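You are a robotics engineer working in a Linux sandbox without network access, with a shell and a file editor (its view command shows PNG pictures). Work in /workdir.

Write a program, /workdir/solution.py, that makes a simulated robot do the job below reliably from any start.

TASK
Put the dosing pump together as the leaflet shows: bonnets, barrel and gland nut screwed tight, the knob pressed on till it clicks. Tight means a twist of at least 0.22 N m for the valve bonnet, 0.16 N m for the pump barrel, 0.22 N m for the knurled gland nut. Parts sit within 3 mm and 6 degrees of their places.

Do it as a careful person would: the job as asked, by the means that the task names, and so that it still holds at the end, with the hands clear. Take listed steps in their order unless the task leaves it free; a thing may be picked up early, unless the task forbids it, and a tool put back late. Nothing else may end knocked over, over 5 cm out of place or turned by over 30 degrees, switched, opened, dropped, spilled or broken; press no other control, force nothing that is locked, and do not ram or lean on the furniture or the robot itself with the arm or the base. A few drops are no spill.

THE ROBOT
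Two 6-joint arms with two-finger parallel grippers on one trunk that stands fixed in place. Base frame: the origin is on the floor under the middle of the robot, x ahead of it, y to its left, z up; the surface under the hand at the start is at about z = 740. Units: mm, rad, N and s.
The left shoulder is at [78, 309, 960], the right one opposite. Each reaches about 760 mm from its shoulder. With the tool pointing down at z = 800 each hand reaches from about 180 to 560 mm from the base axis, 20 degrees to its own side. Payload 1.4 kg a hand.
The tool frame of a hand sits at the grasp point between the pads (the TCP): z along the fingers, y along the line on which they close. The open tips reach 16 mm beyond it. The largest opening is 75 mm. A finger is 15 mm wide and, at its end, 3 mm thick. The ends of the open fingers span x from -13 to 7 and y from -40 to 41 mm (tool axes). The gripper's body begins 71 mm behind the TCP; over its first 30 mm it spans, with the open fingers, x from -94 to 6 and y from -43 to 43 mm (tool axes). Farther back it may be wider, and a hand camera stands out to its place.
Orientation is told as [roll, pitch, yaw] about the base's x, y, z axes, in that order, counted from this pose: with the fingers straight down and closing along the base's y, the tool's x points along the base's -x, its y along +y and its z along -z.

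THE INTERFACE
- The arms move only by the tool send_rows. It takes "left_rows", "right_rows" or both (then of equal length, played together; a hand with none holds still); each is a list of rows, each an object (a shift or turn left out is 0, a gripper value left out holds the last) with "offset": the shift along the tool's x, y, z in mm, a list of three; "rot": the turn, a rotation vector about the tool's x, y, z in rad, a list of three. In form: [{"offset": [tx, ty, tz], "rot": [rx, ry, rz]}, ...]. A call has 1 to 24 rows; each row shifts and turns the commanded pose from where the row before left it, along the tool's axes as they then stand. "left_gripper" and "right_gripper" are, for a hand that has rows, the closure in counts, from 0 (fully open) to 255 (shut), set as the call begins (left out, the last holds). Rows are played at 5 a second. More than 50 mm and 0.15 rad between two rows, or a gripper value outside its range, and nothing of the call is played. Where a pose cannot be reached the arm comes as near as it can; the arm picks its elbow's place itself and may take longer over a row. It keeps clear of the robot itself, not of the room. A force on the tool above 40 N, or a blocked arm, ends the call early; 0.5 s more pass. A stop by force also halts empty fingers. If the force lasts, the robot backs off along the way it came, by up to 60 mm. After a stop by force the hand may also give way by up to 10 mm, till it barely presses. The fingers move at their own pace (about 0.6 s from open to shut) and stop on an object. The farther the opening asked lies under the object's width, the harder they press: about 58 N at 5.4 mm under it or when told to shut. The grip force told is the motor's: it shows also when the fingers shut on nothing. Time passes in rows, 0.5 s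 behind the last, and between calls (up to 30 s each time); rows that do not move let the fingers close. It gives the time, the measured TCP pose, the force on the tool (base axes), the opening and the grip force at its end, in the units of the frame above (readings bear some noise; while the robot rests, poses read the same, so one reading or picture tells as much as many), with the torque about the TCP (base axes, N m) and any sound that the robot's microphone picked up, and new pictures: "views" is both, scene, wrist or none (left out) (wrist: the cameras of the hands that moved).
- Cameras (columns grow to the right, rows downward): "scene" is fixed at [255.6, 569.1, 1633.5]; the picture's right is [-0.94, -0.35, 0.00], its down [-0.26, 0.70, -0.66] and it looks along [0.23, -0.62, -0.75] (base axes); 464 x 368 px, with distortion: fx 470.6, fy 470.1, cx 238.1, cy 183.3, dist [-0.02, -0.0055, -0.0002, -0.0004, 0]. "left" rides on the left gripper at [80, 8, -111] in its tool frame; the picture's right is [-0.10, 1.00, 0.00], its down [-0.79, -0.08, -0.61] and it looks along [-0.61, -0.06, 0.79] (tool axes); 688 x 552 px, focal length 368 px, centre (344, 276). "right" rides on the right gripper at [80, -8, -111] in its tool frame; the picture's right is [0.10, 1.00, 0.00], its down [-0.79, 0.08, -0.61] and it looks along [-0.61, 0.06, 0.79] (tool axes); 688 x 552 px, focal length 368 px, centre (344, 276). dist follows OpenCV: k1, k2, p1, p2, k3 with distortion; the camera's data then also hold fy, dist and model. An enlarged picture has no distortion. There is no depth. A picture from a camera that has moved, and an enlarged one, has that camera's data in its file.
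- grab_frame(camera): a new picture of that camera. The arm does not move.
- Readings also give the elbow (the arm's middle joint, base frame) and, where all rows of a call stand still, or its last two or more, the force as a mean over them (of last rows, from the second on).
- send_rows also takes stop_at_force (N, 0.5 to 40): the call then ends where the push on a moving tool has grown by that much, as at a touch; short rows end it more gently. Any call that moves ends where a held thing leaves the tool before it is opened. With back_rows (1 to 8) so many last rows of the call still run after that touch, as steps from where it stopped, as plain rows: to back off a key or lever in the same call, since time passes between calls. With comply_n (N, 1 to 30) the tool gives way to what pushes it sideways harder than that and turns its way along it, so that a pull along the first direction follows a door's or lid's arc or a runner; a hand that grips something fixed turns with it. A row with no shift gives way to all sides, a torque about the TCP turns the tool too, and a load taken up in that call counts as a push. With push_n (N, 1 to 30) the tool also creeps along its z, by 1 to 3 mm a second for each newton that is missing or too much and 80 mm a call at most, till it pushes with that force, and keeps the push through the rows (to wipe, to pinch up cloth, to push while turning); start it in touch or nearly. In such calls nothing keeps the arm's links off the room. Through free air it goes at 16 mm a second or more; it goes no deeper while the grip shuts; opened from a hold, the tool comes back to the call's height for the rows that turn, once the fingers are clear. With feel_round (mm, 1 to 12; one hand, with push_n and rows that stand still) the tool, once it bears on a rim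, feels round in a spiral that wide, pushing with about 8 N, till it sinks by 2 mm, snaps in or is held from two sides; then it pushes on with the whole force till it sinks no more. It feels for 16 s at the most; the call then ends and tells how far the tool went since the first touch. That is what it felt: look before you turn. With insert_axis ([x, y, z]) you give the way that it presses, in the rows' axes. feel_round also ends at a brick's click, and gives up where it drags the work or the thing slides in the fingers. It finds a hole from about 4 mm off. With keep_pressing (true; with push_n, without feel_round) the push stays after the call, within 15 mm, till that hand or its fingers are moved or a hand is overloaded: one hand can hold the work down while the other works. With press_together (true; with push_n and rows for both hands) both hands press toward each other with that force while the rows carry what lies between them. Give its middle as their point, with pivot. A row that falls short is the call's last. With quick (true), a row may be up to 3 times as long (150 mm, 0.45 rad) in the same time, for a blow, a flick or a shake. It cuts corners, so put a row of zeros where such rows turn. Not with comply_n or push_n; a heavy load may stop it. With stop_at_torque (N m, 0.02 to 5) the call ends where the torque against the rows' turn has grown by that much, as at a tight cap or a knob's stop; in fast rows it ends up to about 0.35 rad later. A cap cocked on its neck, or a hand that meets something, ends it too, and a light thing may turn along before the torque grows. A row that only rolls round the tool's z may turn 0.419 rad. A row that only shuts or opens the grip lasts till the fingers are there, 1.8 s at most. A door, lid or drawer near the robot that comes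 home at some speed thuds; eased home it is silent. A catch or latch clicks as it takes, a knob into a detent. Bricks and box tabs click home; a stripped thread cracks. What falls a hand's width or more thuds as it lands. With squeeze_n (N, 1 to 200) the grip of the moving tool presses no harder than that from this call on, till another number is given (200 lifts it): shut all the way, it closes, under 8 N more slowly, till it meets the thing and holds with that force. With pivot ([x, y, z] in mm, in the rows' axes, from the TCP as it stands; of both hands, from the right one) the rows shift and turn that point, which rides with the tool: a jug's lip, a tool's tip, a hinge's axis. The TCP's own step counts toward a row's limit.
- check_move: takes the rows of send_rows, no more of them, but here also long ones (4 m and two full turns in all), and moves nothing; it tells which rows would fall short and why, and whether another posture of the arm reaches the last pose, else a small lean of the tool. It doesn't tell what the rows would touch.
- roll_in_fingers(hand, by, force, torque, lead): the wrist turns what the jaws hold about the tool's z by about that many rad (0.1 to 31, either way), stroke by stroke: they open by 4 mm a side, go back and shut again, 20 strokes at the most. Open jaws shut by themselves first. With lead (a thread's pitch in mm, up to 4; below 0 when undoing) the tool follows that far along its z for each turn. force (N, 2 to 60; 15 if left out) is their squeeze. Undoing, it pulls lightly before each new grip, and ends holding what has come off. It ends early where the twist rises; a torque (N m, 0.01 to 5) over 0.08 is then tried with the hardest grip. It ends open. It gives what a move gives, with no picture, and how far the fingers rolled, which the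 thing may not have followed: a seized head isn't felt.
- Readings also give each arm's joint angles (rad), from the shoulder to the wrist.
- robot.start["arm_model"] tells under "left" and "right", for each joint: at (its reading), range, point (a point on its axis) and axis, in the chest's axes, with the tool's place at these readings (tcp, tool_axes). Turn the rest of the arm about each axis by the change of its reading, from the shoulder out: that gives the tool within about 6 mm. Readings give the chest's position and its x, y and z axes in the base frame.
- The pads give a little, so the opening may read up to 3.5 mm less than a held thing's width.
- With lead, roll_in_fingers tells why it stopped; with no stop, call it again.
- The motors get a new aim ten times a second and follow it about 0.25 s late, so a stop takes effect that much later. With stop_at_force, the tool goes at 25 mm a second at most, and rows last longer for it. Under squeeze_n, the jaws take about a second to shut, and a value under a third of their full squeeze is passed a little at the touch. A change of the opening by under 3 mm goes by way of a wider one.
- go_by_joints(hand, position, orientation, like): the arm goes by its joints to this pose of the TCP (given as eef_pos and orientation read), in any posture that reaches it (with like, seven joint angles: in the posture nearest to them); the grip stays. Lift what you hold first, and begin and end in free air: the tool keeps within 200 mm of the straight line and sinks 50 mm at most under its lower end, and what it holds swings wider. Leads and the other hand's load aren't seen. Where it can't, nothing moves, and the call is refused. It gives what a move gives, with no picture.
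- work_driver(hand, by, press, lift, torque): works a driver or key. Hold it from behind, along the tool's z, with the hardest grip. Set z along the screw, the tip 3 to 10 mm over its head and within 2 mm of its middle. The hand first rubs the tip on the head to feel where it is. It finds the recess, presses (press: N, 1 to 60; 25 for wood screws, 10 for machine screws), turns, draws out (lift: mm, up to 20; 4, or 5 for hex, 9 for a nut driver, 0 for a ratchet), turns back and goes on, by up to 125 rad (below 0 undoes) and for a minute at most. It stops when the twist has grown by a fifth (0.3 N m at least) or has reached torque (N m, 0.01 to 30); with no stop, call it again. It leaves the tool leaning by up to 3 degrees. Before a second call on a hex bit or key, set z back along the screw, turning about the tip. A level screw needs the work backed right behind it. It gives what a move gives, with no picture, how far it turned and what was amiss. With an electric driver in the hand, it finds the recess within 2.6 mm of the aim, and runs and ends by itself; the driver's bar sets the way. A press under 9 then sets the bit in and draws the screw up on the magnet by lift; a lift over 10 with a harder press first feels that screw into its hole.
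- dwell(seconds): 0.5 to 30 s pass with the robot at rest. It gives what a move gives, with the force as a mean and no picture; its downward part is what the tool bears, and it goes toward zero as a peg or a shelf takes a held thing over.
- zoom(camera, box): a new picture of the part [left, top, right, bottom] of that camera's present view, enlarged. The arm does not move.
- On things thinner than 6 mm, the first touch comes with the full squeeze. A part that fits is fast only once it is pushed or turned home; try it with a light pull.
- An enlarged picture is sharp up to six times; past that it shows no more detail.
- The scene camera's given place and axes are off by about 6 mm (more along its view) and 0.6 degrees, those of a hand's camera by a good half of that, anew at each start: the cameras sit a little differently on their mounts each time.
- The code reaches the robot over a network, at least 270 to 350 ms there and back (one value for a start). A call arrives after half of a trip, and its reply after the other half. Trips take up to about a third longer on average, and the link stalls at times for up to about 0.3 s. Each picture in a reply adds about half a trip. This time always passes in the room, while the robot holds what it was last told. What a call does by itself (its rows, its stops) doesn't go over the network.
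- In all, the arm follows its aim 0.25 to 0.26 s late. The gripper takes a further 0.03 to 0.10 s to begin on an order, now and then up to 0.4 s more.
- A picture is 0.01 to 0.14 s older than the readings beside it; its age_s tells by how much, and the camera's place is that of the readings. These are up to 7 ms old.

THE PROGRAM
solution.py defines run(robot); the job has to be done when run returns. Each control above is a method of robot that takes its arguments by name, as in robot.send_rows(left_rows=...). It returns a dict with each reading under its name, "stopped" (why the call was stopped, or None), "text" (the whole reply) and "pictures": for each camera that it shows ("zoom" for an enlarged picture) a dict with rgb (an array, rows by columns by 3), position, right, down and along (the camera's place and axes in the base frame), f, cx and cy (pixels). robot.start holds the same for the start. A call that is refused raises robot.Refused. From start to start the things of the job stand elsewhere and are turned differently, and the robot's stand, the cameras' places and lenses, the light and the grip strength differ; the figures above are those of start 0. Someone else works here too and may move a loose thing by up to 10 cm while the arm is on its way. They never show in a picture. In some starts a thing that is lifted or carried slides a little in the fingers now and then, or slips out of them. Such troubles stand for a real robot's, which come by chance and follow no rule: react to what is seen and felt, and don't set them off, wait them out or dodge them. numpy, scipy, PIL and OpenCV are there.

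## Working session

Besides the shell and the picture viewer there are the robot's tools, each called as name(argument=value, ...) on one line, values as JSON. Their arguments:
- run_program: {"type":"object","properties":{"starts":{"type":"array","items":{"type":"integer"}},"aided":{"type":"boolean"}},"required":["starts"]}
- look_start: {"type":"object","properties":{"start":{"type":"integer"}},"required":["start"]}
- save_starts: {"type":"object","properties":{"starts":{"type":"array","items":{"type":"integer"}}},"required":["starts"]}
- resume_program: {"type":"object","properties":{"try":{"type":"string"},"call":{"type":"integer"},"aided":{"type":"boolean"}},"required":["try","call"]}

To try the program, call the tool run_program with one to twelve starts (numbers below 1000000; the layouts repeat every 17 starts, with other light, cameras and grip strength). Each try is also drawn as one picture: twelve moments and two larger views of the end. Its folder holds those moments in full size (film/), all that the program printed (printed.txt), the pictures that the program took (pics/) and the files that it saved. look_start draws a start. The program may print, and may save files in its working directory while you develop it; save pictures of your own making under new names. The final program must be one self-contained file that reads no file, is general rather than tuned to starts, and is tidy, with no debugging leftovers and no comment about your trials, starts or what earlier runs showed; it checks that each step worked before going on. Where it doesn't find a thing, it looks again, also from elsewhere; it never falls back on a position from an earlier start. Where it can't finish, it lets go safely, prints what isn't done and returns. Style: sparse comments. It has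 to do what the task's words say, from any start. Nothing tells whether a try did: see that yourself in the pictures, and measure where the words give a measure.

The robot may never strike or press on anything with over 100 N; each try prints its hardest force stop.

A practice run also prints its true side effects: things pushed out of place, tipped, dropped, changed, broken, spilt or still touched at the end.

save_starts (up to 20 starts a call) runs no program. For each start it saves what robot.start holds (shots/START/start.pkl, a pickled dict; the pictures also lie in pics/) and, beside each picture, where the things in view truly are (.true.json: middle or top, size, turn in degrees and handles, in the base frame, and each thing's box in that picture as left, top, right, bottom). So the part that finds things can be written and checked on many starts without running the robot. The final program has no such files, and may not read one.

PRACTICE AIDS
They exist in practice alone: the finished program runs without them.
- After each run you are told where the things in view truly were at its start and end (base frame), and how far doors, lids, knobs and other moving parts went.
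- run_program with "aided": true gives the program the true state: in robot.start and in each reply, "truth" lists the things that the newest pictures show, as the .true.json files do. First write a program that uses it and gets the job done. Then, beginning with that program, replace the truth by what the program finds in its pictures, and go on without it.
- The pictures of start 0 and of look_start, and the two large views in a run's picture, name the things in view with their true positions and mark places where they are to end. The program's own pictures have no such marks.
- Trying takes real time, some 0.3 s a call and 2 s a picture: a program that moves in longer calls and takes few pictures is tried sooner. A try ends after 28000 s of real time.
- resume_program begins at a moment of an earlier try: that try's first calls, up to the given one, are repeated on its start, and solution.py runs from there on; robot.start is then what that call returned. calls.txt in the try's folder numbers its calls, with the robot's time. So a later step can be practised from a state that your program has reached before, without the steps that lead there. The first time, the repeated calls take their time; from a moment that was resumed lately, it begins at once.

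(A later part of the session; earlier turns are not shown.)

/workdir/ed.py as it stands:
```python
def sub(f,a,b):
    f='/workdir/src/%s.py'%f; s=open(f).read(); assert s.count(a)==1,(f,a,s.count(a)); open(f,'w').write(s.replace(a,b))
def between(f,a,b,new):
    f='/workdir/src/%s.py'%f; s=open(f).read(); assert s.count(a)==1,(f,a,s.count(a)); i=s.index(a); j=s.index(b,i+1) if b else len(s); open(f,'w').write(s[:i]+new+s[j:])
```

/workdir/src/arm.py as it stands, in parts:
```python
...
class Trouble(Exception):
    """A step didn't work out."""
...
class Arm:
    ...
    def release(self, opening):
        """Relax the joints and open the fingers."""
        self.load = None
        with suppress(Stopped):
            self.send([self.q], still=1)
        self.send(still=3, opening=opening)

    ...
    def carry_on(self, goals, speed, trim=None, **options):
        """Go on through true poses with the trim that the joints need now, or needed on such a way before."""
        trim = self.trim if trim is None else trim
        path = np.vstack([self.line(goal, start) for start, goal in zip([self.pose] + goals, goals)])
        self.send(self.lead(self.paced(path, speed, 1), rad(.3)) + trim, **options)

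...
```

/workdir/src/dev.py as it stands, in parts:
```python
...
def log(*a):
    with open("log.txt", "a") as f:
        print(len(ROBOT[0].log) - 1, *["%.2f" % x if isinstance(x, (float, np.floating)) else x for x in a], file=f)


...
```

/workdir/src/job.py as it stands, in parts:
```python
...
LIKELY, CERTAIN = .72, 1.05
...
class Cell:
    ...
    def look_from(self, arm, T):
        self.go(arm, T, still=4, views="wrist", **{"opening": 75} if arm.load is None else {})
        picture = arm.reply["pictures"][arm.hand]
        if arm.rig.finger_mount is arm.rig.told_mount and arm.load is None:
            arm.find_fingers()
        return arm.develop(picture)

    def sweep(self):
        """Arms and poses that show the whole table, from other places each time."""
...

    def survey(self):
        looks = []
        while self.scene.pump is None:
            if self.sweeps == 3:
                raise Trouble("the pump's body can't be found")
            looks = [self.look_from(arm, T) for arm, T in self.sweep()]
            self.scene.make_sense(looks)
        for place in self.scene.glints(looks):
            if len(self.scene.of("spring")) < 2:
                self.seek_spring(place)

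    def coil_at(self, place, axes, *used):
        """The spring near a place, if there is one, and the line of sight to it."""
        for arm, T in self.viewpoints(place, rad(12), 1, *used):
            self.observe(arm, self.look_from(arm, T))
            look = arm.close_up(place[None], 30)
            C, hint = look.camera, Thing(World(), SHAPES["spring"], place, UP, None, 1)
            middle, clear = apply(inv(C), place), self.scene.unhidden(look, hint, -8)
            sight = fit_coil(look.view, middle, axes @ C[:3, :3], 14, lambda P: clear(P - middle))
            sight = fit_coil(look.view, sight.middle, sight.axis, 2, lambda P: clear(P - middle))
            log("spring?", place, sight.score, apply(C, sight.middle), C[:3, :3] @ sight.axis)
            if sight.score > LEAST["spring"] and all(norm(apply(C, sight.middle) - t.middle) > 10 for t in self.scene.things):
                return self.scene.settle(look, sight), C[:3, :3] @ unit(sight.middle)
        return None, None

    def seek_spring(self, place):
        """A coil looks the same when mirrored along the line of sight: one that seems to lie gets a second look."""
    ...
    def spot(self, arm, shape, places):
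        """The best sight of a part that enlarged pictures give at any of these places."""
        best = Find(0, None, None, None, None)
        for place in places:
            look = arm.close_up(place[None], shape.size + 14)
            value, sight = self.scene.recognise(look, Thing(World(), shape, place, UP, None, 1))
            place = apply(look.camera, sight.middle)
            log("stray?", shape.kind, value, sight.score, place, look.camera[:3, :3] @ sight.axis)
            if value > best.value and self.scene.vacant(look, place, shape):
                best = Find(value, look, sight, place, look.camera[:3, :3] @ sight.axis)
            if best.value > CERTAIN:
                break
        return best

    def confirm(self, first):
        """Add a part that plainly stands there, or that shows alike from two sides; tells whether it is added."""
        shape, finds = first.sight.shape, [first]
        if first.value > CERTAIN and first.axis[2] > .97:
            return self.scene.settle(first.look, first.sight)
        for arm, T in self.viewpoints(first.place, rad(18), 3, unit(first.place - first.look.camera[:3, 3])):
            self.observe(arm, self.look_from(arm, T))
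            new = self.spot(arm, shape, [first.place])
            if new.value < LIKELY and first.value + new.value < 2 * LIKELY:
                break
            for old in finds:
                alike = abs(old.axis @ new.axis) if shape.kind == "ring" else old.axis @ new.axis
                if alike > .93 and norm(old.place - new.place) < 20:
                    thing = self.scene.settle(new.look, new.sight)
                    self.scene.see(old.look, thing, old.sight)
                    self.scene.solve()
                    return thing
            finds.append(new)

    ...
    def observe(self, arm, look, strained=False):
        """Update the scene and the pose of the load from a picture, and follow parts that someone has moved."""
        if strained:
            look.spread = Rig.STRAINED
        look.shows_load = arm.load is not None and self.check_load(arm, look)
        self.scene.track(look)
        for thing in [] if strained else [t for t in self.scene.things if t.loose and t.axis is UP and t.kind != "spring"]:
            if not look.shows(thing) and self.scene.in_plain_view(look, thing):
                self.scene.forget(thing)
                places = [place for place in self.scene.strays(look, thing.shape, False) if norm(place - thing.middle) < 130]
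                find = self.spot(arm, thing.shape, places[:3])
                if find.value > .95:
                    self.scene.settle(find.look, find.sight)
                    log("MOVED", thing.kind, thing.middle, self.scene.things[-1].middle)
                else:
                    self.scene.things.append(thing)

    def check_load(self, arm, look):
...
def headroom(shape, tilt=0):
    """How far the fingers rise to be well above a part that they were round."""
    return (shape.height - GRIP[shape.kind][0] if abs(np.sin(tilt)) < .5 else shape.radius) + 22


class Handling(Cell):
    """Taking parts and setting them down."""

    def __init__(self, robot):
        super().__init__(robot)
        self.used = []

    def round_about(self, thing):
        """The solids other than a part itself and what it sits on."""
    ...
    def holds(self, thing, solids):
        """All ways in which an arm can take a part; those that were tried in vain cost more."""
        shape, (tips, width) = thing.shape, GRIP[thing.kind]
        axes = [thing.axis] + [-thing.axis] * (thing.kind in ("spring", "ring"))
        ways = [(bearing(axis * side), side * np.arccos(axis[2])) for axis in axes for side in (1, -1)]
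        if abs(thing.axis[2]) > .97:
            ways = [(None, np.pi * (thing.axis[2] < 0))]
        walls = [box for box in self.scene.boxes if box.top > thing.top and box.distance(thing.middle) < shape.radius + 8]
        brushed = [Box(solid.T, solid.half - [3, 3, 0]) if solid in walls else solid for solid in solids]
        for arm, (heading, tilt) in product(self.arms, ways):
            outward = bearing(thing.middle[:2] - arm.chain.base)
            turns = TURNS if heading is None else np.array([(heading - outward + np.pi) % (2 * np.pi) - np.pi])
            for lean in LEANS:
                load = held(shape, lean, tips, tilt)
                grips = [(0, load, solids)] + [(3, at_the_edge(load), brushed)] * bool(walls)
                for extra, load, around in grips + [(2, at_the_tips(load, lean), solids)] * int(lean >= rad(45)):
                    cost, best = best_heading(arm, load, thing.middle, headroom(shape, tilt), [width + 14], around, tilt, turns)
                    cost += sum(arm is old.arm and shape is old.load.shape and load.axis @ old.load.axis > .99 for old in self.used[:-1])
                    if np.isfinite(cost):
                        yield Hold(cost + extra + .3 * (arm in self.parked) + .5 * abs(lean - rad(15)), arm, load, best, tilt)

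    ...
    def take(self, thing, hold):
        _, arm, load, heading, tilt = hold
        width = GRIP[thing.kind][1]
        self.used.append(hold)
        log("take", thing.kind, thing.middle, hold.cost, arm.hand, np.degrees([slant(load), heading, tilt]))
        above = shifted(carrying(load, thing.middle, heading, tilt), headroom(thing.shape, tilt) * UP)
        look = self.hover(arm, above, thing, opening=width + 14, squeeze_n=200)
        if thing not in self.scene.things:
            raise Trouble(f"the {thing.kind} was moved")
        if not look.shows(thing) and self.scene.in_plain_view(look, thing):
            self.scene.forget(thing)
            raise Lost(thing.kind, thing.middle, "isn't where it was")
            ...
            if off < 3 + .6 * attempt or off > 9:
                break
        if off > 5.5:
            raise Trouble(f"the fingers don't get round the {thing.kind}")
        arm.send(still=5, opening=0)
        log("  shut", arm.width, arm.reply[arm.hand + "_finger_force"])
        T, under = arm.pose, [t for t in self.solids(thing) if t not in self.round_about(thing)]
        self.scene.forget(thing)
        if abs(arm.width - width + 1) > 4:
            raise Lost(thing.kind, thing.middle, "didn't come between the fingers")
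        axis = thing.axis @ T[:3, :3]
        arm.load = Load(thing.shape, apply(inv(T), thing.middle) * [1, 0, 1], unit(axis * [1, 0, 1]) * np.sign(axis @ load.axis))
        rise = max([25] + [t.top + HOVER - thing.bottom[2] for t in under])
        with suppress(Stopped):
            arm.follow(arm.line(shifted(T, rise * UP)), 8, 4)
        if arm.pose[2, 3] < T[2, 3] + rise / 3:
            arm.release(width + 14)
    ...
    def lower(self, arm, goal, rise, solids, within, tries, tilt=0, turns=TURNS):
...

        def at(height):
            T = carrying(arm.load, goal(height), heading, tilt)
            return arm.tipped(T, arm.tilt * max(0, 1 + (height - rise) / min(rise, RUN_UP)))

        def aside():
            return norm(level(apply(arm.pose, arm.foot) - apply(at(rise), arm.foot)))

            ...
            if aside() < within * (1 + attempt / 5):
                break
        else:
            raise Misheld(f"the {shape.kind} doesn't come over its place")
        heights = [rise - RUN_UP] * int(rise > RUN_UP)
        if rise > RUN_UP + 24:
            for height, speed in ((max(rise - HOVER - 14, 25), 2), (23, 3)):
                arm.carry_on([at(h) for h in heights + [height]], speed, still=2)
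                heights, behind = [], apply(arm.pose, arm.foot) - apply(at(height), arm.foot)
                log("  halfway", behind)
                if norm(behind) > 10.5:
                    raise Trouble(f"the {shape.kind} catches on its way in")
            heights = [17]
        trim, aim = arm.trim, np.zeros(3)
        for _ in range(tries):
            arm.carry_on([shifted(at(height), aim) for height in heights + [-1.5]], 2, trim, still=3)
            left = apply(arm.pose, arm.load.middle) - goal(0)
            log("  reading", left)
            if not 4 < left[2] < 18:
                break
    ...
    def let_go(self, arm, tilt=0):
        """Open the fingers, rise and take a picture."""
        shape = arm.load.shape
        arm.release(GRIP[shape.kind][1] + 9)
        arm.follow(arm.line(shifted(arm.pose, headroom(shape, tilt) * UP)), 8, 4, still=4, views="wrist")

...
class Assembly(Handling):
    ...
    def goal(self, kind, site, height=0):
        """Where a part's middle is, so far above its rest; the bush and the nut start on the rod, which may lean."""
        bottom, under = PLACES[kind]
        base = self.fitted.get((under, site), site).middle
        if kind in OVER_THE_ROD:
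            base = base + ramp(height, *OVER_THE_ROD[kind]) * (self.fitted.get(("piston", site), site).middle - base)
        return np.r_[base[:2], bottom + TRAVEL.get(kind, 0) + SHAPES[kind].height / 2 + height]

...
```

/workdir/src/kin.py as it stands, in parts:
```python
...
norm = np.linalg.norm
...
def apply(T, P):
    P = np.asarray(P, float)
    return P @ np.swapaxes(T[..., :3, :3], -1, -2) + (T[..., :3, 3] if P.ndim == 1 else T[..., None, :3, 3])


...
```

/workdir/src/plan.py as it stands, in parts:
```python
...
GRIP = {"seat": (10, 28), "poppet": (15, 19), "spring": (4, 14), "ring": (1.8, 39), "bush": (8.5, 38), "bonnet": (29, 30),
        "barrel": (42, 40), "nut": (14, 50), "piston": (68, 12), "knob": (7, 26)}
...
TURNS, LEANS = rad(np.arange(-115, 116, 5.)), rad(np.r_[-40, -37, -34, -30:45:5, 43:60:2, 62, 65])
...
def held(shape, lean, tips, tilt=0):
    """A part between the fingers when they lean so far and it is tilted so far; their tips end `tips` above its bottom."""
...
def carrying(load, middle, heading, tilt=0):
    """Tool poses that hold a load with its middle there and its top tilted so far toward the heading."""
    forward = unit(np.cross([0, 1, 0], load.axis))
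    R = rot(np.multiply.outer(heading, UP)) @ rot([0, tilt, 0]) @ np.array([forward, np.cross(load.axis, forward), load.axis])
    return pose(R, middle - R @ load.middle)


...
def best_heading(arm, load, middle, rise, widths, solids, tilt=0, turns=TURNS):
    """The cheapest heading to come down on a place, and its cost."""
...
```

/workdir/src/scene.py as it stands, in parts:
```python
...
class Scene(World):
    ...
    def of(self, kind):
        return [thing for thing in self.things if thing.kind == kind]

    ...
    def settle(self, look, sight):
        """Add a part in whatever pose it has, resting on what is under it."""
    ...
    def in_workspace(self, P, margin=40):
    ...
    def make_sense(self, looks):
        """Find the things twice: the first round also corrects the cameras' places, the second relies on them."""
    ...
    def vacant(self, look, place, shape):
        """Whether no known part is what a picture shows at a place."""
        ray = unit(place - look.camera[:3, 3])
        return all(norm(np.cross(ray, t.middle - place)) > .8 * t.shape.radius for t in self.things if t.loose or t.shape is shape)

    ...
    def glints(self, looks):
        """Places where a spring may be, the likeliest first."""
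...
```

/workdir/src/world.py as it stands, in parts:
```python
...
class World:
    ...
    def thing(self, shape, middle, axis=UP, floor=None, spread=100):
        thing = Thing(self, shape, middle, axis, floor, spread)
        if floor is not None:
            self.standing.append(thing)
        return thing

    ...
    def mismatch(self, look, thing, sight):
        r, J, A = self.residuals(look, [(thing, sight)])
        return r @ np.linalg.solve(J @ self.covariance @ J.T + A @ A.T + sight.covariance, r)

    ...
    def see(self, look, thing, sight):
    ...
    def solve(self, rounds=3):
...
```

```bash
cd /workdir && export OMP_NUM_THREADS=1 && cat > e7.py <<'EOF'
from ed import *
sub("job", "if value > best.value and self.scene.vacant(look, place, shape):", "if value > best.value and self.scene.vacant(look, place, shape) and self.scene.in_workspace(place):")
sub("job", "if new.value < LIKELY and first.value + new.value < 2 * LIKELY:", "if new.value < .6 or first.value + new.value < 2 * LIKELY:")
sub("job", '''                if find.value > .95:
                    self.scene.settle(find.look, find.sight)
                    log("MOVED", thing.kind, thing.middle, self.scene.things[-1].middle)
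                else:
                    self.scene.things.append(thing)
''', '''                if find.value > .95 and (find.axis[2] < .97 or self.scene.mismatch(look, thing, find.sight) > 60):
                    self.scene.settle(find.look, find.sight)
                    log("MOVED", thing.kind, thing.middle, self.scene.things[-1].middle)
                    continue
                self.scene.things.append(thing)
                if find.value > .95:
                    self.scene.see(look, thing, find.sight)
                    self.scene.solve()
''')
sub("job", '''class Handling(Cell):''', '''def widest_grip(shape, tilt):
    """The fingers may meet a lying part where it is thickest."""
    return GRIP[shape.kind][1] if abs(np.sin(tilt)) < .5 else round(2 * shape.radius)


class Handling(Cell):''')
sub("job", "        shape, (tips, width) = thing.shape, GRIP[thing.kind]\n        axes", "        shape = thing.shape\n        axes")
sub("job", '''            for lean in LEANS:
                load = held(shape, lean, tips, tilt)
''', '''            rise, opening = headroom(shape, tilt), widest_grip(shape, tilt) + 14
            for lean in LEANS:
                load = held(shape, lean, GRIP[thing.kind][0], tilt)
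''')
sub("job", "best_heading(arm, load, thing.middle, headroom(shape, tilt), [width + 14], around, tilt, turns)", "best_heading(arm, load, thing.middle, rise, [opening], around, tilt, turns)")
sub("job", '''        width = GRIP[thing.kind][1]
        self.used''', '''        width = widest_grip(thing.shape, tilt)
        self.used''')
sub("job", "if abs(arm.width - width + 1) > 4:", "if not GRIP[thing.kind][1] - 5 < arm.width < width + 3:")
sub("job", "arm.release(GRIP[shape.kind][1] + 9)", "arm.release(max(GRIP[shape.kind][1], arm.width + 1) + 9)")
between("job", "    def survey(self):", "    def coil_at", '''    def survey(self):
        looks = []
        while self.scene.pump is None:
            if self.sweeps == 3:
                raise Trouble("the pump's body can't be found")
            looks = []
            for arm, T in self.sweep():
                with suppress(Trouble):
                    looks.append(self.look_from(arm, T))
            self.scene.make_sense(looks)
        for place in self.scene.glints(looks):
            if len(self.scene.of("spring")) < 2:
                with suppress(Trouble):
                    self.seek_spring(place)

''')
sub("job", '''                heights, behind = [], apply(arm.pose, arm.foot) - apply(at(height), arm.foot)
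                log("  halfway", behind)
                if norm(behind) > 10.5:
''', '''                heights = []
                log("  halfway", behind(height))
                if behind(height) > 8:
                    arm.carry_on([at(height, twist) for twist in (.12, -.12, 0)], 4, trim, still=2)
                    log("  twisted", behind(height))
                if behind(height) > 10.5:
''')
sub("job", '''        def at(height):
            T = carrying(arm.load, goal(height), heading, tilt)
''', '''        def at(height, twist=0):
            T = carrying(arm.load, goal(height), heading + twist, tilt)
''')
sub("job", '''        def aside():''', '''        def behind(height):
            return norm(apply(arm.pose, arm.foot) - apply(at(height), arm.foot))

        def aside():''')
EOF
python e7.py; grep -n "def lower" -A 56 src/job.py; grep -l "crack" runs/0{27,28,30,31}_start*/calls.txt; python - <<'EOF'
import pickle,glob,collections
c=collections.Counter()
for f in glob.glob('/workdir/runs/03[01]_start*/log.pkl'):
    for n,kw,r in pickle.load(open(f,'rb')):
        for l in r.get('text','').split('\n'):
            if l.startswith('heard'): c[l[:40]]+=1
print(c)
EOF
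```

```text
394:    def lower(self, arm, goal, rise, solids, within, tries, tilt=0, turns=TURNS):
395-        """Bring the load down; `goal` gives the place of its middle for each height left. Returns how far off it ends."""
396-        shape, middle, axis = arm.load
397-        cost, heading = best_heading(arm, arm.load, goal(0), rise, [round(arm.width) + 9], solids, tilt, turns)
398-        if np.isinf(cost):
399-            raise Misheld(f"the {shape.kind} is held so that it can't get to its place")
400-
401-        def at(height, twist=0):
402-            T = carrying(arm.load, goal(height), heading + twist, tilt)
403-            return arm.tipped(T, arm.tilt * max(0, 1 + (height - rise) / min(rise, RUN_UP)))
404-
405-        def behind(height):
406-            return norm(apply(arm.pose, arm.foot) - apply(at(height), arm.foot))
407-
408-        def aside():
409-            return norm(level(apply(arm.pose, arm.foot) - apply(at(rise), arm.foot)))
410-
411-        self.hover(arm, carrying(arm.load, goal(rise), heading, tilt))
412-        log("  hover", apply(arm.pose, arm.foot) - apply(at(rise), arm.foot), np.degrees([heading, slant(arm.load)]))
413-        if norm(arm.load.axis - axis) > .12 or norm(arm.load.middle - middle) > 7:
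414-            raise Trouble(f"the {shape.kind} has slid in the fingers")
415-        for attempt, trim in enumerate(arm.approaches(at(rise + 12), aside() > 2.5 * within)):
416-            arm.carry_on([at(rise - 4), at(rise - 10)], 1.7, trim, still=3)
417-            log("  gate", apply(arm.pose, arm.foot) - apply(at(rise - 10), arm.foot), np.degrees(arm.trim - trim))
418-            if aside() < within * (1 + attempt / 5):
419-                break
420-        else:
421-            raise Misheld(f"the {shape.kind} doesn't come over its place")
422-        heights = [rise - RUN_UP] * int(rise > RUN_UP)
423-        if rise > RUN_UP + 24:
424-            for height, speed in ((max(rise - HOVER - 14, 25), 2), (23, 3)):
425-                arm.carry_on([at(h) for h in heights + [height]], speed, still=2)
426-                heights = []
427-                log("  halfway", behind(height))
428-                if behind(height) > 8:
429-                    arm.carry_on([at(height, twist) for twist in (.12, -.12, 0)], 4, trim, still=2)
430-                    log("  twisted", behind(height))
431-                if behind(height) > 10.5:
432-                    raise Trouble(f"the {shape.kind} catches on its way in")
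433-            heights = [17]
434-        trim, aim = arm.trim, np.zeros(3)
435-        for _ in range(tries):
436-            arm.carry_on([shifted(at(height), aim) for height in heights + [-1.5]], 2, trim, still=3)
437-            left = apply(arm.pose, arm.load.middle) - goal(0)
438-            log("  reading", left)
439-            if not 4 < left[2] < 18:
440-                break
441-            heights, aim = [left[2] + 8, left[2] + 3], aim - .6 * level(left)
442-        return left
443-
444-    def let_go(self, arm, tilt=0):
445-        """Open the fingers, rise and take a picture."""
446-        shape = arm.load.shape
447-        arm.release(max(GRIP[shape.kind][1], arm.width + 1) + 9)
448-        arm.follow(arm.line(shifted(arm.pose, headroom(shape, tilt) * UP)), 8, 4, still=4, views="wrist")
449-
450-    def set_down(self, arm, middle, tilt, turns):
Counter({'heard: snap': 4, 'heard: thud, thud': 2, 'heard: thud': 1})
```

```bash
cd /workdir && ls && wc -l src/*.py && cat build.sh && cat ex13.py && cat src/dev.py
```

```text
__pycache__
an1.py
an10.py
an11.py
an12.py
an13.py
an14.py
an15.py
an16.py
an17.py
an18.py
an19.py
an2.py
an20.py
an21.py
an22.py
an23.py
an24.py
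an25.py
an26.py
an3.py
an4.py
an5.py
an6.py
an7.py
an8.py
an9.py
bak
build.sh
bundle.py
data
dr0.py
dr1.py
dr2.py
dt.py
dt2.py
e1.py
e2.py
e3.py
e4.py
e5.py
e6.py
e7.py
ed.py
ex1.py
ex10.py
ex11.py
ex12.py
ex13.py
ex14.py
ex15.py
ex16.py
ex17.py
ex18.py
ex2.py
ex3.py
ex4.py
ex5.py
ex6.py
ex7.py
ex8.py
ex9.py
fb.py
fit1.py
fit2.py
fit3.py
fitlib.py
jt.py
kp.py
lay.py
lg.sh
lib.py
mont.py
ov.py
pics
pv.py
rb.py
rect.py
refit.py
runs
shapes0.py
shapes1.py
shots
solution.py
sp1.py
sp2.py
src
start0
sv.py
sv2.py
t10.py
t11.py
t12.py
t13.py
t14.py
t15.py
t16.py
t5.py
t6.py
t7.py
t8.py
t9.py
t_kin.py
t_reach.py
tr.py
v
z1.py
z2.py
z3.py
z4.py
z5.py
z6.py
z7.py
   226 src/arm.py
    59 src/coil.py
    87 src/dev.py
    41 src/ex0.py
   801 src/job.py
   128 src/kin.py
   194 src/plan.py
   366 src/scene.py
   125 src/shapes.py
   288 src/vision.py
   195 src/world.py
  2510 total
#!/bin/bash
cd /workdir; cat src/{kin,shapes,vision,coil,world,scene,arm,plan,job,dev}.py $1 > solution.py
if [ -n "$2" ]; then echo "STATE = base64.b64decode('$(base64 -w0 $2)')" >> solution.py; else echo "STATE = None" >> solution.py; fi
python -m py_compile solution.py
def run(robot):
    robot = Logged(robot); t0 = time.time()
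    try:
        c = restore(STATE) if STATE else Assembly(robot)
        try:
            c.work() if STATE else c.assemble()
        except Trouble as trouble:
            log("GIVE UP", trouble)
        c.withdraw()
        print("left:", [k for k, _ in c.to_do()])
    except Exception:
        log(traceback.format_exc())
        print(traceback.format_exc()[-100:])
    finally:
        log("CPU", time.process_time(), time.time() - t0, __import__("resource").getrusage(0).ru_maxrss // 1000)
        robot.save()
import pickle, time, traceback, os
np.set_printoptions(precision=2, suppress=True, linewidth=200)
DUMPS, ROBOT, LIMIT = [], [], 2700


def log(*a):
    with open("log.txt", "a") as f:
        print(len(ROBOT[0].log) - 1, *["%.2f" % x if isinstance(x, (float, np.floating)) else x for x in a], file=f)


class Logged:
    def __init__(self, robot):
        self.robot, self.start, self.Refused, self.log = robot, robot.start, robot.Refused, []
        self.keep("start", {}, robot.start)
        ROBOT.append(self)

    def keep(self, name, kw, r):
        e = {k: v for k, v in r.items() if k != "pictures"}
        e["pictures"] = {c: dict({k: v for k, v in p.items() if k != "rgb"}, jpg=cv2.imencode(".jpg", p["rgb"][..., ::-1], [1, 97, cv2.IMWRITE_JPEG_SAMPLING_FACTOR, cv2.IMWRITE_JPEG_SAMPLING_FACTOR_444])[1]) for c, p in (r.get("pictures") or {}).items()}
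        self.log.append((name, kw, e))

    def count(self):
        return len(self.log) - 1

    def save(self):
        pickle.dump(DUMPS, open("dumps.pkl", "wb"))
        pickle.dump(self.log, open("log.pkl", "wb"))

    def __getattr__(self, name):
        def call(**kw):
            r = getattr(self.robot, name)(**kw)
            self.keep(name, kw, r)
            assert r.get("t", 0) < LIMIT, "time cap"
            return r
        return call


def _observe(self, arm, look, *a, _plain=Cell.observe, **kw):
    i = len(ROBOT[0].log) - 1
    _plain(self, arm, look, *a, **kw)
    seen = [t for t, _ in look.sights]
    DUMPS.append(dict(i=i, hand=arm.hand, C=look.camera, M=arm.rig.mount, width=arm.width, table=look.view.table,
                      load=arm.load and (arm.load.shape.kind, *arm.load[1:]), boxes=[(b.T, b.half) for b in self.scene.boxes], errors=arm.rig.errors.copy(),
                      things=[(t.kind, t.middle.copy(), t.axis, t in seen) for t in self.scene.things], wobble=look.wobble))
Cell.observe = _observe


import io, zlib, base64


def _named():
    g = globals()
    named = {k: v for k, v in g.items() if isinstance(v, type) and v.__module__ == __name__}
    named.update({"shape:" + k: v for k, v in SHAPES.items()}, UP=UP, WOBBLE=Rig.WOBBLE, STRAINED=Rig.STRAINED, robot=ROBOT[0])
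    return named


def checkpoint(cell):
    ids = {id(v): k for k, v in _named().items()}
    class P(pickle.Pickler):
        def persistent_id(self, o):
            return "view" if isinstance(o, View) else ids.get(id(o))
    for arm in cell.arms:
        arm.reply = {k: v for k, v in arm.reply.items() if k != "pictures"}
    f = io.BytesIO()
    P(f).dump((cell, ROBOT[0].count(), {k: v for k, v in ROBOT[0].start.items() if k != "pictures"},
               {c: dict(p, rgb=p["rgb"] * 0) for c, p in ROBOT[0].start["pictures"].items()}))
    open("state_%d.pkl" % ROBOT[0].count(), "wb").write(zlib.compress(f.getvalue()))
    log("CHECKPOINT")


def restore(data):
    named = _named()
    class U(pickle.Unpickler):
        def persistent_load(self, k):
            return named.get(k)
    cell, n, start, pictures = U(io.BytesIO(zlib.decompress(data))).load()
    ROBOT[0].start = dict(start, pictures=pictures)
    ROBOT[0].log = [("skip", {}, {"pictures": {}})] * n + ROBOT[0].log[:1]
    return cell


def truth(arm, name, near=None):
    found = [t for t in arm.reply.get("truth") or [] if name in t["name"]]
    if near is not None and found:
        found = [min(found, key=lambda t: norm(np.array(t["centre"][:2]) - near[:2]))]
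    return [(t["centre"], t["yaw"], t["tilt"]) for t in found]
```

```bash
cd /workdir && cat src/kin.py src/shapes.py
```

```text
from collections import Counter, namedtuple
from contextlib import suppress
from functools import lru_cache, partial
from itertools import chain, product

import numpy as np
import cv2
from scipy.linalg import block_diag
from scipy.spatial.transform import Rotation

DOWN = np.diag([-1.0, 1.0, -1.0])
UP = np.array([0.0, 0.0, 1.0])
JOINTS = [0, 1, 3, 4, 5, 6]
TABLE = 740.0
rad = np.radians
norm = np.linalg.norm


def unit(v):
    return v / norm(v, axis=-1, keepdims=True)


def skew(v):
    return np.cross(np.eye(3), np.asarray(v, float)[..., None, :])


def rot(v):
    K, angle = skew(v), norm(v, axis=-1)[..., None, None]
    return np.eye(3) + np.sinc(angle / np.pi) * K + .5 * np.sinc(angle / 2 / np.pi) ** 2 * K @ K


def rotvec(R):
    return Rotation.from_matrix(R).as_rotvec()


def pose(R, p):
    T = np.zeros(np.broadcast_shapes(np.shape(R)[:-2], np.shape(p)[:-1]) + (4, 4))
    T[..., :3, :3], T[..., :3, 3], T[..., 3, 3] = R, p, 1
    return T


def shifted(T, by):
    return pose(T[..., :3, :3], T[..., :3, 3] + by)


def twisted(T, twist):
    return pose(rot(twist[..., 3:]) @ T[..., :3, :3], T[..., :3, 3] + twist[..., :3])


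def inv(T):
    return pose(T[:3, :3].T, -T[:3, :3].T @ T[:3, 3])


def apply(T, P):
    P = np.asarray(P, float)
    return P @ np.swapaxes(T[..., :3, :3], -1, -2) + (T[..., :3, 3] if P.ndim == 1 else T[..., None, :3, 3])


def attitude(heading, lean):
    """Tool axes with level jaws; the hand camera looks toward the heading, the fingers lean that way."""
    return rot(np.multiply.outer(heading, UP)) @ rot(np.multiply.outer(lean, [0, -1, 0])) @ DOWN


class Chain:
    def __init__(self, model, chest):
        pick = lambda key: np.array(model[key], float)[JOINTS]
        self.at, self.range = pick("at"), pick("range")
        self.point, self.axis = pick("point") + chest, unit(pick("axis"))
        self.home = pose(nearest_rotation(np.array(model["tool_axes"], float).T), np.array(model["tcp"]) + chest)
        p, a = self.point, self.axis
        self.base = p[0, :2]
        out = np.cross(a[1], UP)
        self.azimuth = np.arctan2(out[1], out[0])
        z = self.home[:3, 2]
        wrist = p[4] + a[4] * ((p[3] - p[4]) @ a[4])
        flat = np.array([[(x - p[0]) @ out, x[2]] for x in (p[1], p[2], p[3], wrist)])
        self.shoulder = flat[0]
        links = np.diff(flat, axis=0)
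        self.length = norm(links, axis=1)
        self.wrist = apply(inv(self.home), wrist)
        self.signs = np.array([a[0, 2], 1, 1, 1, np.sign(a[4] @ np.cross(a[1], z)), np.sign(a[5] @ z)])
        self.zero = np.zeros(6)
        self.zero = self.at - self.ik(self.home)[0]

    def fk(self, q, frames=False):
        """The tool's pose for one posture or a stack of them; with frames, also each joint's point and axis."""
        T, points, axes = np.broadcast_to(np.eye(4), q.shape[:-1] + (4, 4)), [], []
        for p, a, d in zip(self.point, self.axis, np.moveaxis(q - self.at, -1, 0)):
            points.append(T[..., :3, :3] @ p + T[..., :3, 3])
            axes.append(T[..., :3, :3] @ a)
            R = rot(np.multiply.outer(d, a))
            T = T @ pose(R, p - R @ p)
        return (T @ self.home, np.stack(points, -2), np.stack(axes, -2)) if frames else T @ self.home

    def ik(self, T):
        """Joint angles for one pose or a stack of them, and the stretch of the elbow (1 is straight)."""
        R, p = T[..., :3, :3], T[..., :3, 3]
        w = p + R @ self.wrist
        d = w[..., :2] - self.base
        az = np.arctan2(d[..., 1], d[..., 0])
        out = np.stack([np.cos(az), np.sin(az), 0 * az], -1)
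        side = np.cross(UP, out)
        z = R[..., 2]
        a4 = np.arctan2((z * out).sum(-1), z[..., 2]) % (2 * np.pi)
        swing = -np.arcsin(np.clip((z * side).sum(-1), -1, 1))
        l2, l3, l4 = self.length
        r = norm(d, axis=-1) - self.shoulder[0] - l4 * np.sin(a4)
        h = w[..., 2] - self.shoulder[1] - l4 * np.cos(a4)
        span = np.hypot(r, h)
        bend = np.arccos(np.clip((span ** 2 - l2 ** 2 - l3 ** 2) / (2 * l2 * l3), -1, 1))
        a2 = np.arctan2(r, h) - np.arctan2(l3 * np.sin(bend), l2 + l3 * np.cos(bend))
        hinge = unit(np.cross(side, z))
        roll = np.arctan2(-(hinge * R[..., 1]).sum(-1), (hinge * R[..., 0]).sum(-1))
        q = np.stack([az, a2, bend, a4 - a2 - bend, swing, roll], -1) * self.signs + self.zero
        return q, span / (l2 + l3)


def nearest_rotation(M):
    u, _, vt = np.linalg.svd(M)
    return u @ vt


def read_pose(reply, hand):
    return pose(Rotation.from_euler("xyz", reply[hand + "_orientation"]).as_matrix() @ DOWN, reply[hand + "_eef_pos"])


def camera_pose(picture):
    return pose(nearest_rotation(np.array([picture[k] for k in ("right", "down", "along")]).T), picture["position"])


# Outlines of the round parts: radius, height, strength of the rim there, strength of the wall that follows.
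PROFILES = {
    "seat": [(4.5, 0, .5, 0), (5.7, 0, .4, 0), (7.2, 2.8, .3, 1), (7, 8, 0, 0), (14.05, 8, 1, 1), (14.1, 16.45, 1, 0),
             (13.5, 17, 0, 0), (6.1, 17, 1, 0), (4.5, 15, .7, 0)],
    "poppet": [(0, 0, 0, 0), (2.5, 0, .5, 0), (3.75, 1.6, .5, 1), (3.95, 14, 0, 0), (9.3, 13.9, 1, 1), (9.45, 22.95, 1, 0),
               (3.9, 23, .3, 1), (3.95, 28, .3, 1), (2.6, 30, .5, 0), (0, 30, 0, 0)],
    "spring": [(5.3, 0, 0, 0), (6.9, 0, 0, 0), (6.9, 16, 0, 0), (5.3, 16, 0, 0)],
    "ring": [(13.8, .65, .5, 0), (15, 0, 0, 0), (19.4, .1, 1, 1), (19.5, 7.15, 1, 0), (19, 7.8, 0, 0), (14.75, 7.8, .3, 0),
             (13.5, 6.3, 1, 0)],
    "bush": [(6.4, 1.9, .5, 0), (8.3, 0, .3, 0), (14, 0, 0, 0), (15.8, 1.6, .5, 1), (15.9, 6.9, 0, 0), (18.95, 6.9, 1, 1), (19, 14.95, 1, 0),
             (6.4, 14.95, 1, 0)],
    "knob": [(0, 12, 0, 0), (6, 12, 0, 0), (6, 0, 1, 0), (12.8, .7, 1, 1), (12.8, 19, .7, 1), (10.95, 22, 1, 0), (0, 22, 0, 0)],
    "nut": [(20.6, 0, .5, 0), (25.05, .3, .3, .3), (25.3, 23.35, .5, 0), (24.1, 25, 1, 0), (8.65, 25, 1, 0),
            (9.1, 22.2, .4, 0), (20, 22, 0, 0)],
    "barrel": [(16.5, 0, 0, 0), (25.45, .1, .3, .3), (25.3, 21, .4, 0), (20, 24.6, 1, .5), (20, 65.7, .7, 0),
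               (19, 68, 0, 0), (20, 69.8, .5, 0), (19, 72, 0, 0), (20, 73.8, .5, 0), (19, 76, 0, 0), (20, 77.8, .7, 0),
               (18.6, 79.9, 0, 0), (17.8, 79.9, 1, 0), (16.6, 77.5, 1, 0)],
    "bonnet": [(17, 0, .3, 0), (21.1, 0, .4, .3), (20.7, 23.3, .3, 0), (14.5, 26.3, 1, .5), (14.55, 49.4, 1, 0),
               (13.05, 51.55, .7, 0), (6.05, 51.55, .3, .3), (6.75, 60, 0, .3), (6.95, 64.6, .3, 1), (6, 69.1, 1, 0),
               (3.8, 69.1, 1, 0), (4, 40, 0, 0)],
    "piston": [(0, 0, 0, 0), (15, 0, 0, 0), (15.95, 2, 1, 1), (15.8, 8.3, 1, 1), (15.8, 10.6, 1, 1), (15.85, 19.2, 1, 0),
               (15.5, 20, 0, 0), (5.8, 20, 0, .7), (5.85, 103, .5, 0), (4.4, 105, .5, 0), (0, 105, 0, 0)],
    "rod": [(0, 0, 0, 0), (5.85, 0, 0, .7), (5.85, 14, 1, 0), (4.4, 16, 1, 0), (0, 16, 0, 0)],
    "port": [(7.6, 0, 0, 0), (14.5, 0, 0, 0), (16.1, 2, .3, 0), (14.5, 4, 0, 0), (16.1, 6, .4, 0), (14.5, 8, 0, 0),
             (16.1, 10, .4, 0), (14.5, 12, 0, 0), (16, 14, .7, 0), (14.55, 16, 1, 0), (9, 16, 1, 0), (7.45, 14.25, 1, 0)],
    "boss": [(5, 0, 0, 0), (20.1, .45, .3, 0), (18.5, 2.5, 0, 0), (20.05, 4.55, .4, 0), (18.5, 6.5, 0, 0),
             (20, 8.55, .4, 0), (18.5, 10.5, 0, 0), (20, 12.55, .7, 0), (18.6, 14.1, .5, 0), (13, 14, .5, .5), (13, 17.9, 1, 0),
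             (11.4, 20.05, 1, 0), (4.85, 20, 1, 0)],
}
PAINT = {"seat": "white", "bush": "white", "piston": "white", "poppet": "red", "ring": "yellow", "knob": "black",
         "spring": "sparkle"}


class Shape:
    """A part that is round about its z axis, and what it shows to an eye in its x-z plane."""
    GRID = 0.1

    def __init__(self, kind):
        self.kind, self.paint = kind, PAINT.get(kind, "grey")
        self.profile = np.array(PROFILES[kind], float)
        self.radius, self.height = self.profile[:, :2].max(0)
        self.size = np.hypot(self.radius, self.height / 2)
        solid = np.zeros((int(self.height / self.GRID) + 4, int(self.radius / self.GRID) + 4), np.uint8)
        corners = np.round((self.profile[:, :2] / self.GRID + [0, 1]) * 16).astype(np.int32)
        self.solid = cv2.erode(cv2.fillPoly(solid, [corners], 1, shift=4), np.ones((3, 5))) > 0
        self.aspects, self.hull = {}, cv2.convexHull(np.float32(np.r_[self.profile[:, :2], [[0, 0], [0, self.height]]]))[:, 0]
        padded = np.uint8(np.pad(solid, ((200, 200), (0, 200))) == 0)
        self.gaps = (cv2.distanceTransform(padded, cv2.DIST_L2, 5) - cv2.distanceTransform(1 - padded, cv2.DIST_L2, 5)) * self.GRID

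    def rest(self, tilt):
        """The height of the middle over a level face that the part touches with this tilt."""
        return (self.hull[:, 0] * abs(np.sin(tilt)) - (self.hull[:, 1] - self.height / 2) * np.cos(tilt)).max()

    def fallen(self, *leaning):
        """The axes with which the part can lie other than upright, or lean with one of these tilts."""
        sides = np.roll(self.hull, -1, 0) - self.hull
        tilts = np.r_[np.arctan2(sides[:, 1], sides[:, 0])[norm(sides, axis=1) > 6], leaning]
        headings = np.linspace(0, 2 * np.pi, int(max(18, .8 * self.size)), endpoint=False)
        axes = [rot(heading * UP) @ [np.sin(tilt), 0, np.cos(tilt)] for tilt in tilts if .5 < tilt < 2.6 for heading in headings]
        return axes + [-UP] * (self.kind in ("seat", "bush", "knob", "nut", "barrel"))

    def distance(self, r, z):
        cell = np.stack([z / self.GRID + 201, r / self.GRID])
        last = np.reshape(self.gaps.shape, (2,) + (1,) * r.ndim) - 1
        near = np.clip(cell, 0, last)
        return self.gaps[tuple((near + .5).astype(int))] + np.hypot(*(cell - near)) * self.GRID

    def inside(self, P):
        r = np.minimum(np.hypot(P[..., 0], P[..., 1]) / self.GRID + .5, self.solid.shape[1] - 1)
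        z = np.clip(P[..., 2] / self.GRID + 1.5, 0, self.solid.shape[0] - 1)
        return self.solid[z.astype(int), r.astype(int)]

    def edges(self, eye):
        rows = []
        for (r, z, rim, wall), (r1, z1, _, _) in zip(self.profile, np.roll(self.profile, -1, 0)):
            if rim:
                a = np.linspace(0, 2 * np.pi, int(max(12, 5 * r)), endpoint=False)
                c, s, one = np.cos(a), np.sin(a), np.ones(len(a))
                rows.append(np.c_[r * c, r * s, z * one, -s, c, 0 * one, rim * one])
            c = (r + (r1 - r) / (z1 - z) * (eye[2] - z)) / eye[0] if wall else 1
            if abs(c) < 1:
                n = int(max(2, abs(z1 - z) / 1.25))
                t = (np.arange(n)[:, None] + .5) / n
                for s in np.sqrt(1 - c * c) * np.array([1, -1]):
                    a, b = np.array([r * c, r * s, z]), np.array([r1 * c, r1 * s, z1])
                    rows.append(np.c_[a + t * (b - a), np.tile(np.r_[unit(b - a), wall], (n, 1))])
        E = np.vstack(rows)
        steps = np.r_[np.geomspace(.3, 5, 12), np.arange(6, 100.)]
        return E[~self.inside(E[:, None, :3] + steps[:, None] * unit(eye - E[:, :3])[:, None]).any(1)]

    def aspect(self, step):
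        """Edges (place, direction, strength), points on the face and points just beside it, from 3 * step degrees."""
        if step not in self.aspects:
            a = np.radians(np.clip(3 * step, .5, 179.5))
            toward, middle = np.array([np.sin(a), 0, np.cos(a)]), np.array([0, 0, self.height / 2])
            eye = middle + 220 * toward
            cell = np.sqrt(self.radius * self.size) / 6
            u = np.arange(-self.size * 1.3 - 6, self.size * 1.3 + 6, cell)
            plane = middle + u[:, None, None] * np.cross([0, 1, 0], toward) + u[None, :, None] * [0, 1, 0]
            rays = plane[:, :, None] + unit(plane - eye)[:, :, None] * np.arange(-self.size * 1.2, self.size * 1.2, .7)[:, None]
            hit = self.inside(rays)
            first = np.take_along_axis(rays, hit.argmax(2)[..., None, None], 2)[:, :, 0]
            hit = hit.any(2)
            gap = cv2.distanceTransform(np.uint8(~hit), cv2.DIST_L2, 3) * cell
            face = first[hit]
            if self.kind == "piston":
                face = face[face[:, 2] < 21]
            if self.paint == "grey" and abs(toward[2]) > .35:
                ends = ~self.inside(face + [0, 0, 2 * np.sign(toward[2])])
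                face = face[ends] if ends.sum() > 5 else face
            self.aspects[step] = self.edges(eye), face, plane[(gap > 2.5) & (gap < 2.5 + 1.5 * cell)]
        return self.aspects[step]


class Coil(Shape):
    def edges(self, eye):
        a = np.linspace(0, 2 * np.pi, 30, endpoint=False)
        c, s, one = np.cos(a), np.sin(a), np.ones(len(a))
        E = np.vstack([np.c_[6.1 * c, 6.1 * s, z * one, -s, c, 0 * one, one] for z in np.linspace(.8, 15.2, 7)])
        return E[(E[:, 0] > -1.5) | (np.abs(E[:, 2] - (15.2 if eye[2] > 8 else .8)) < .1)]


SHAPES = {kind: (Coil if kind == "spring" else Shape)(kind) for kind in PROFILES}
```

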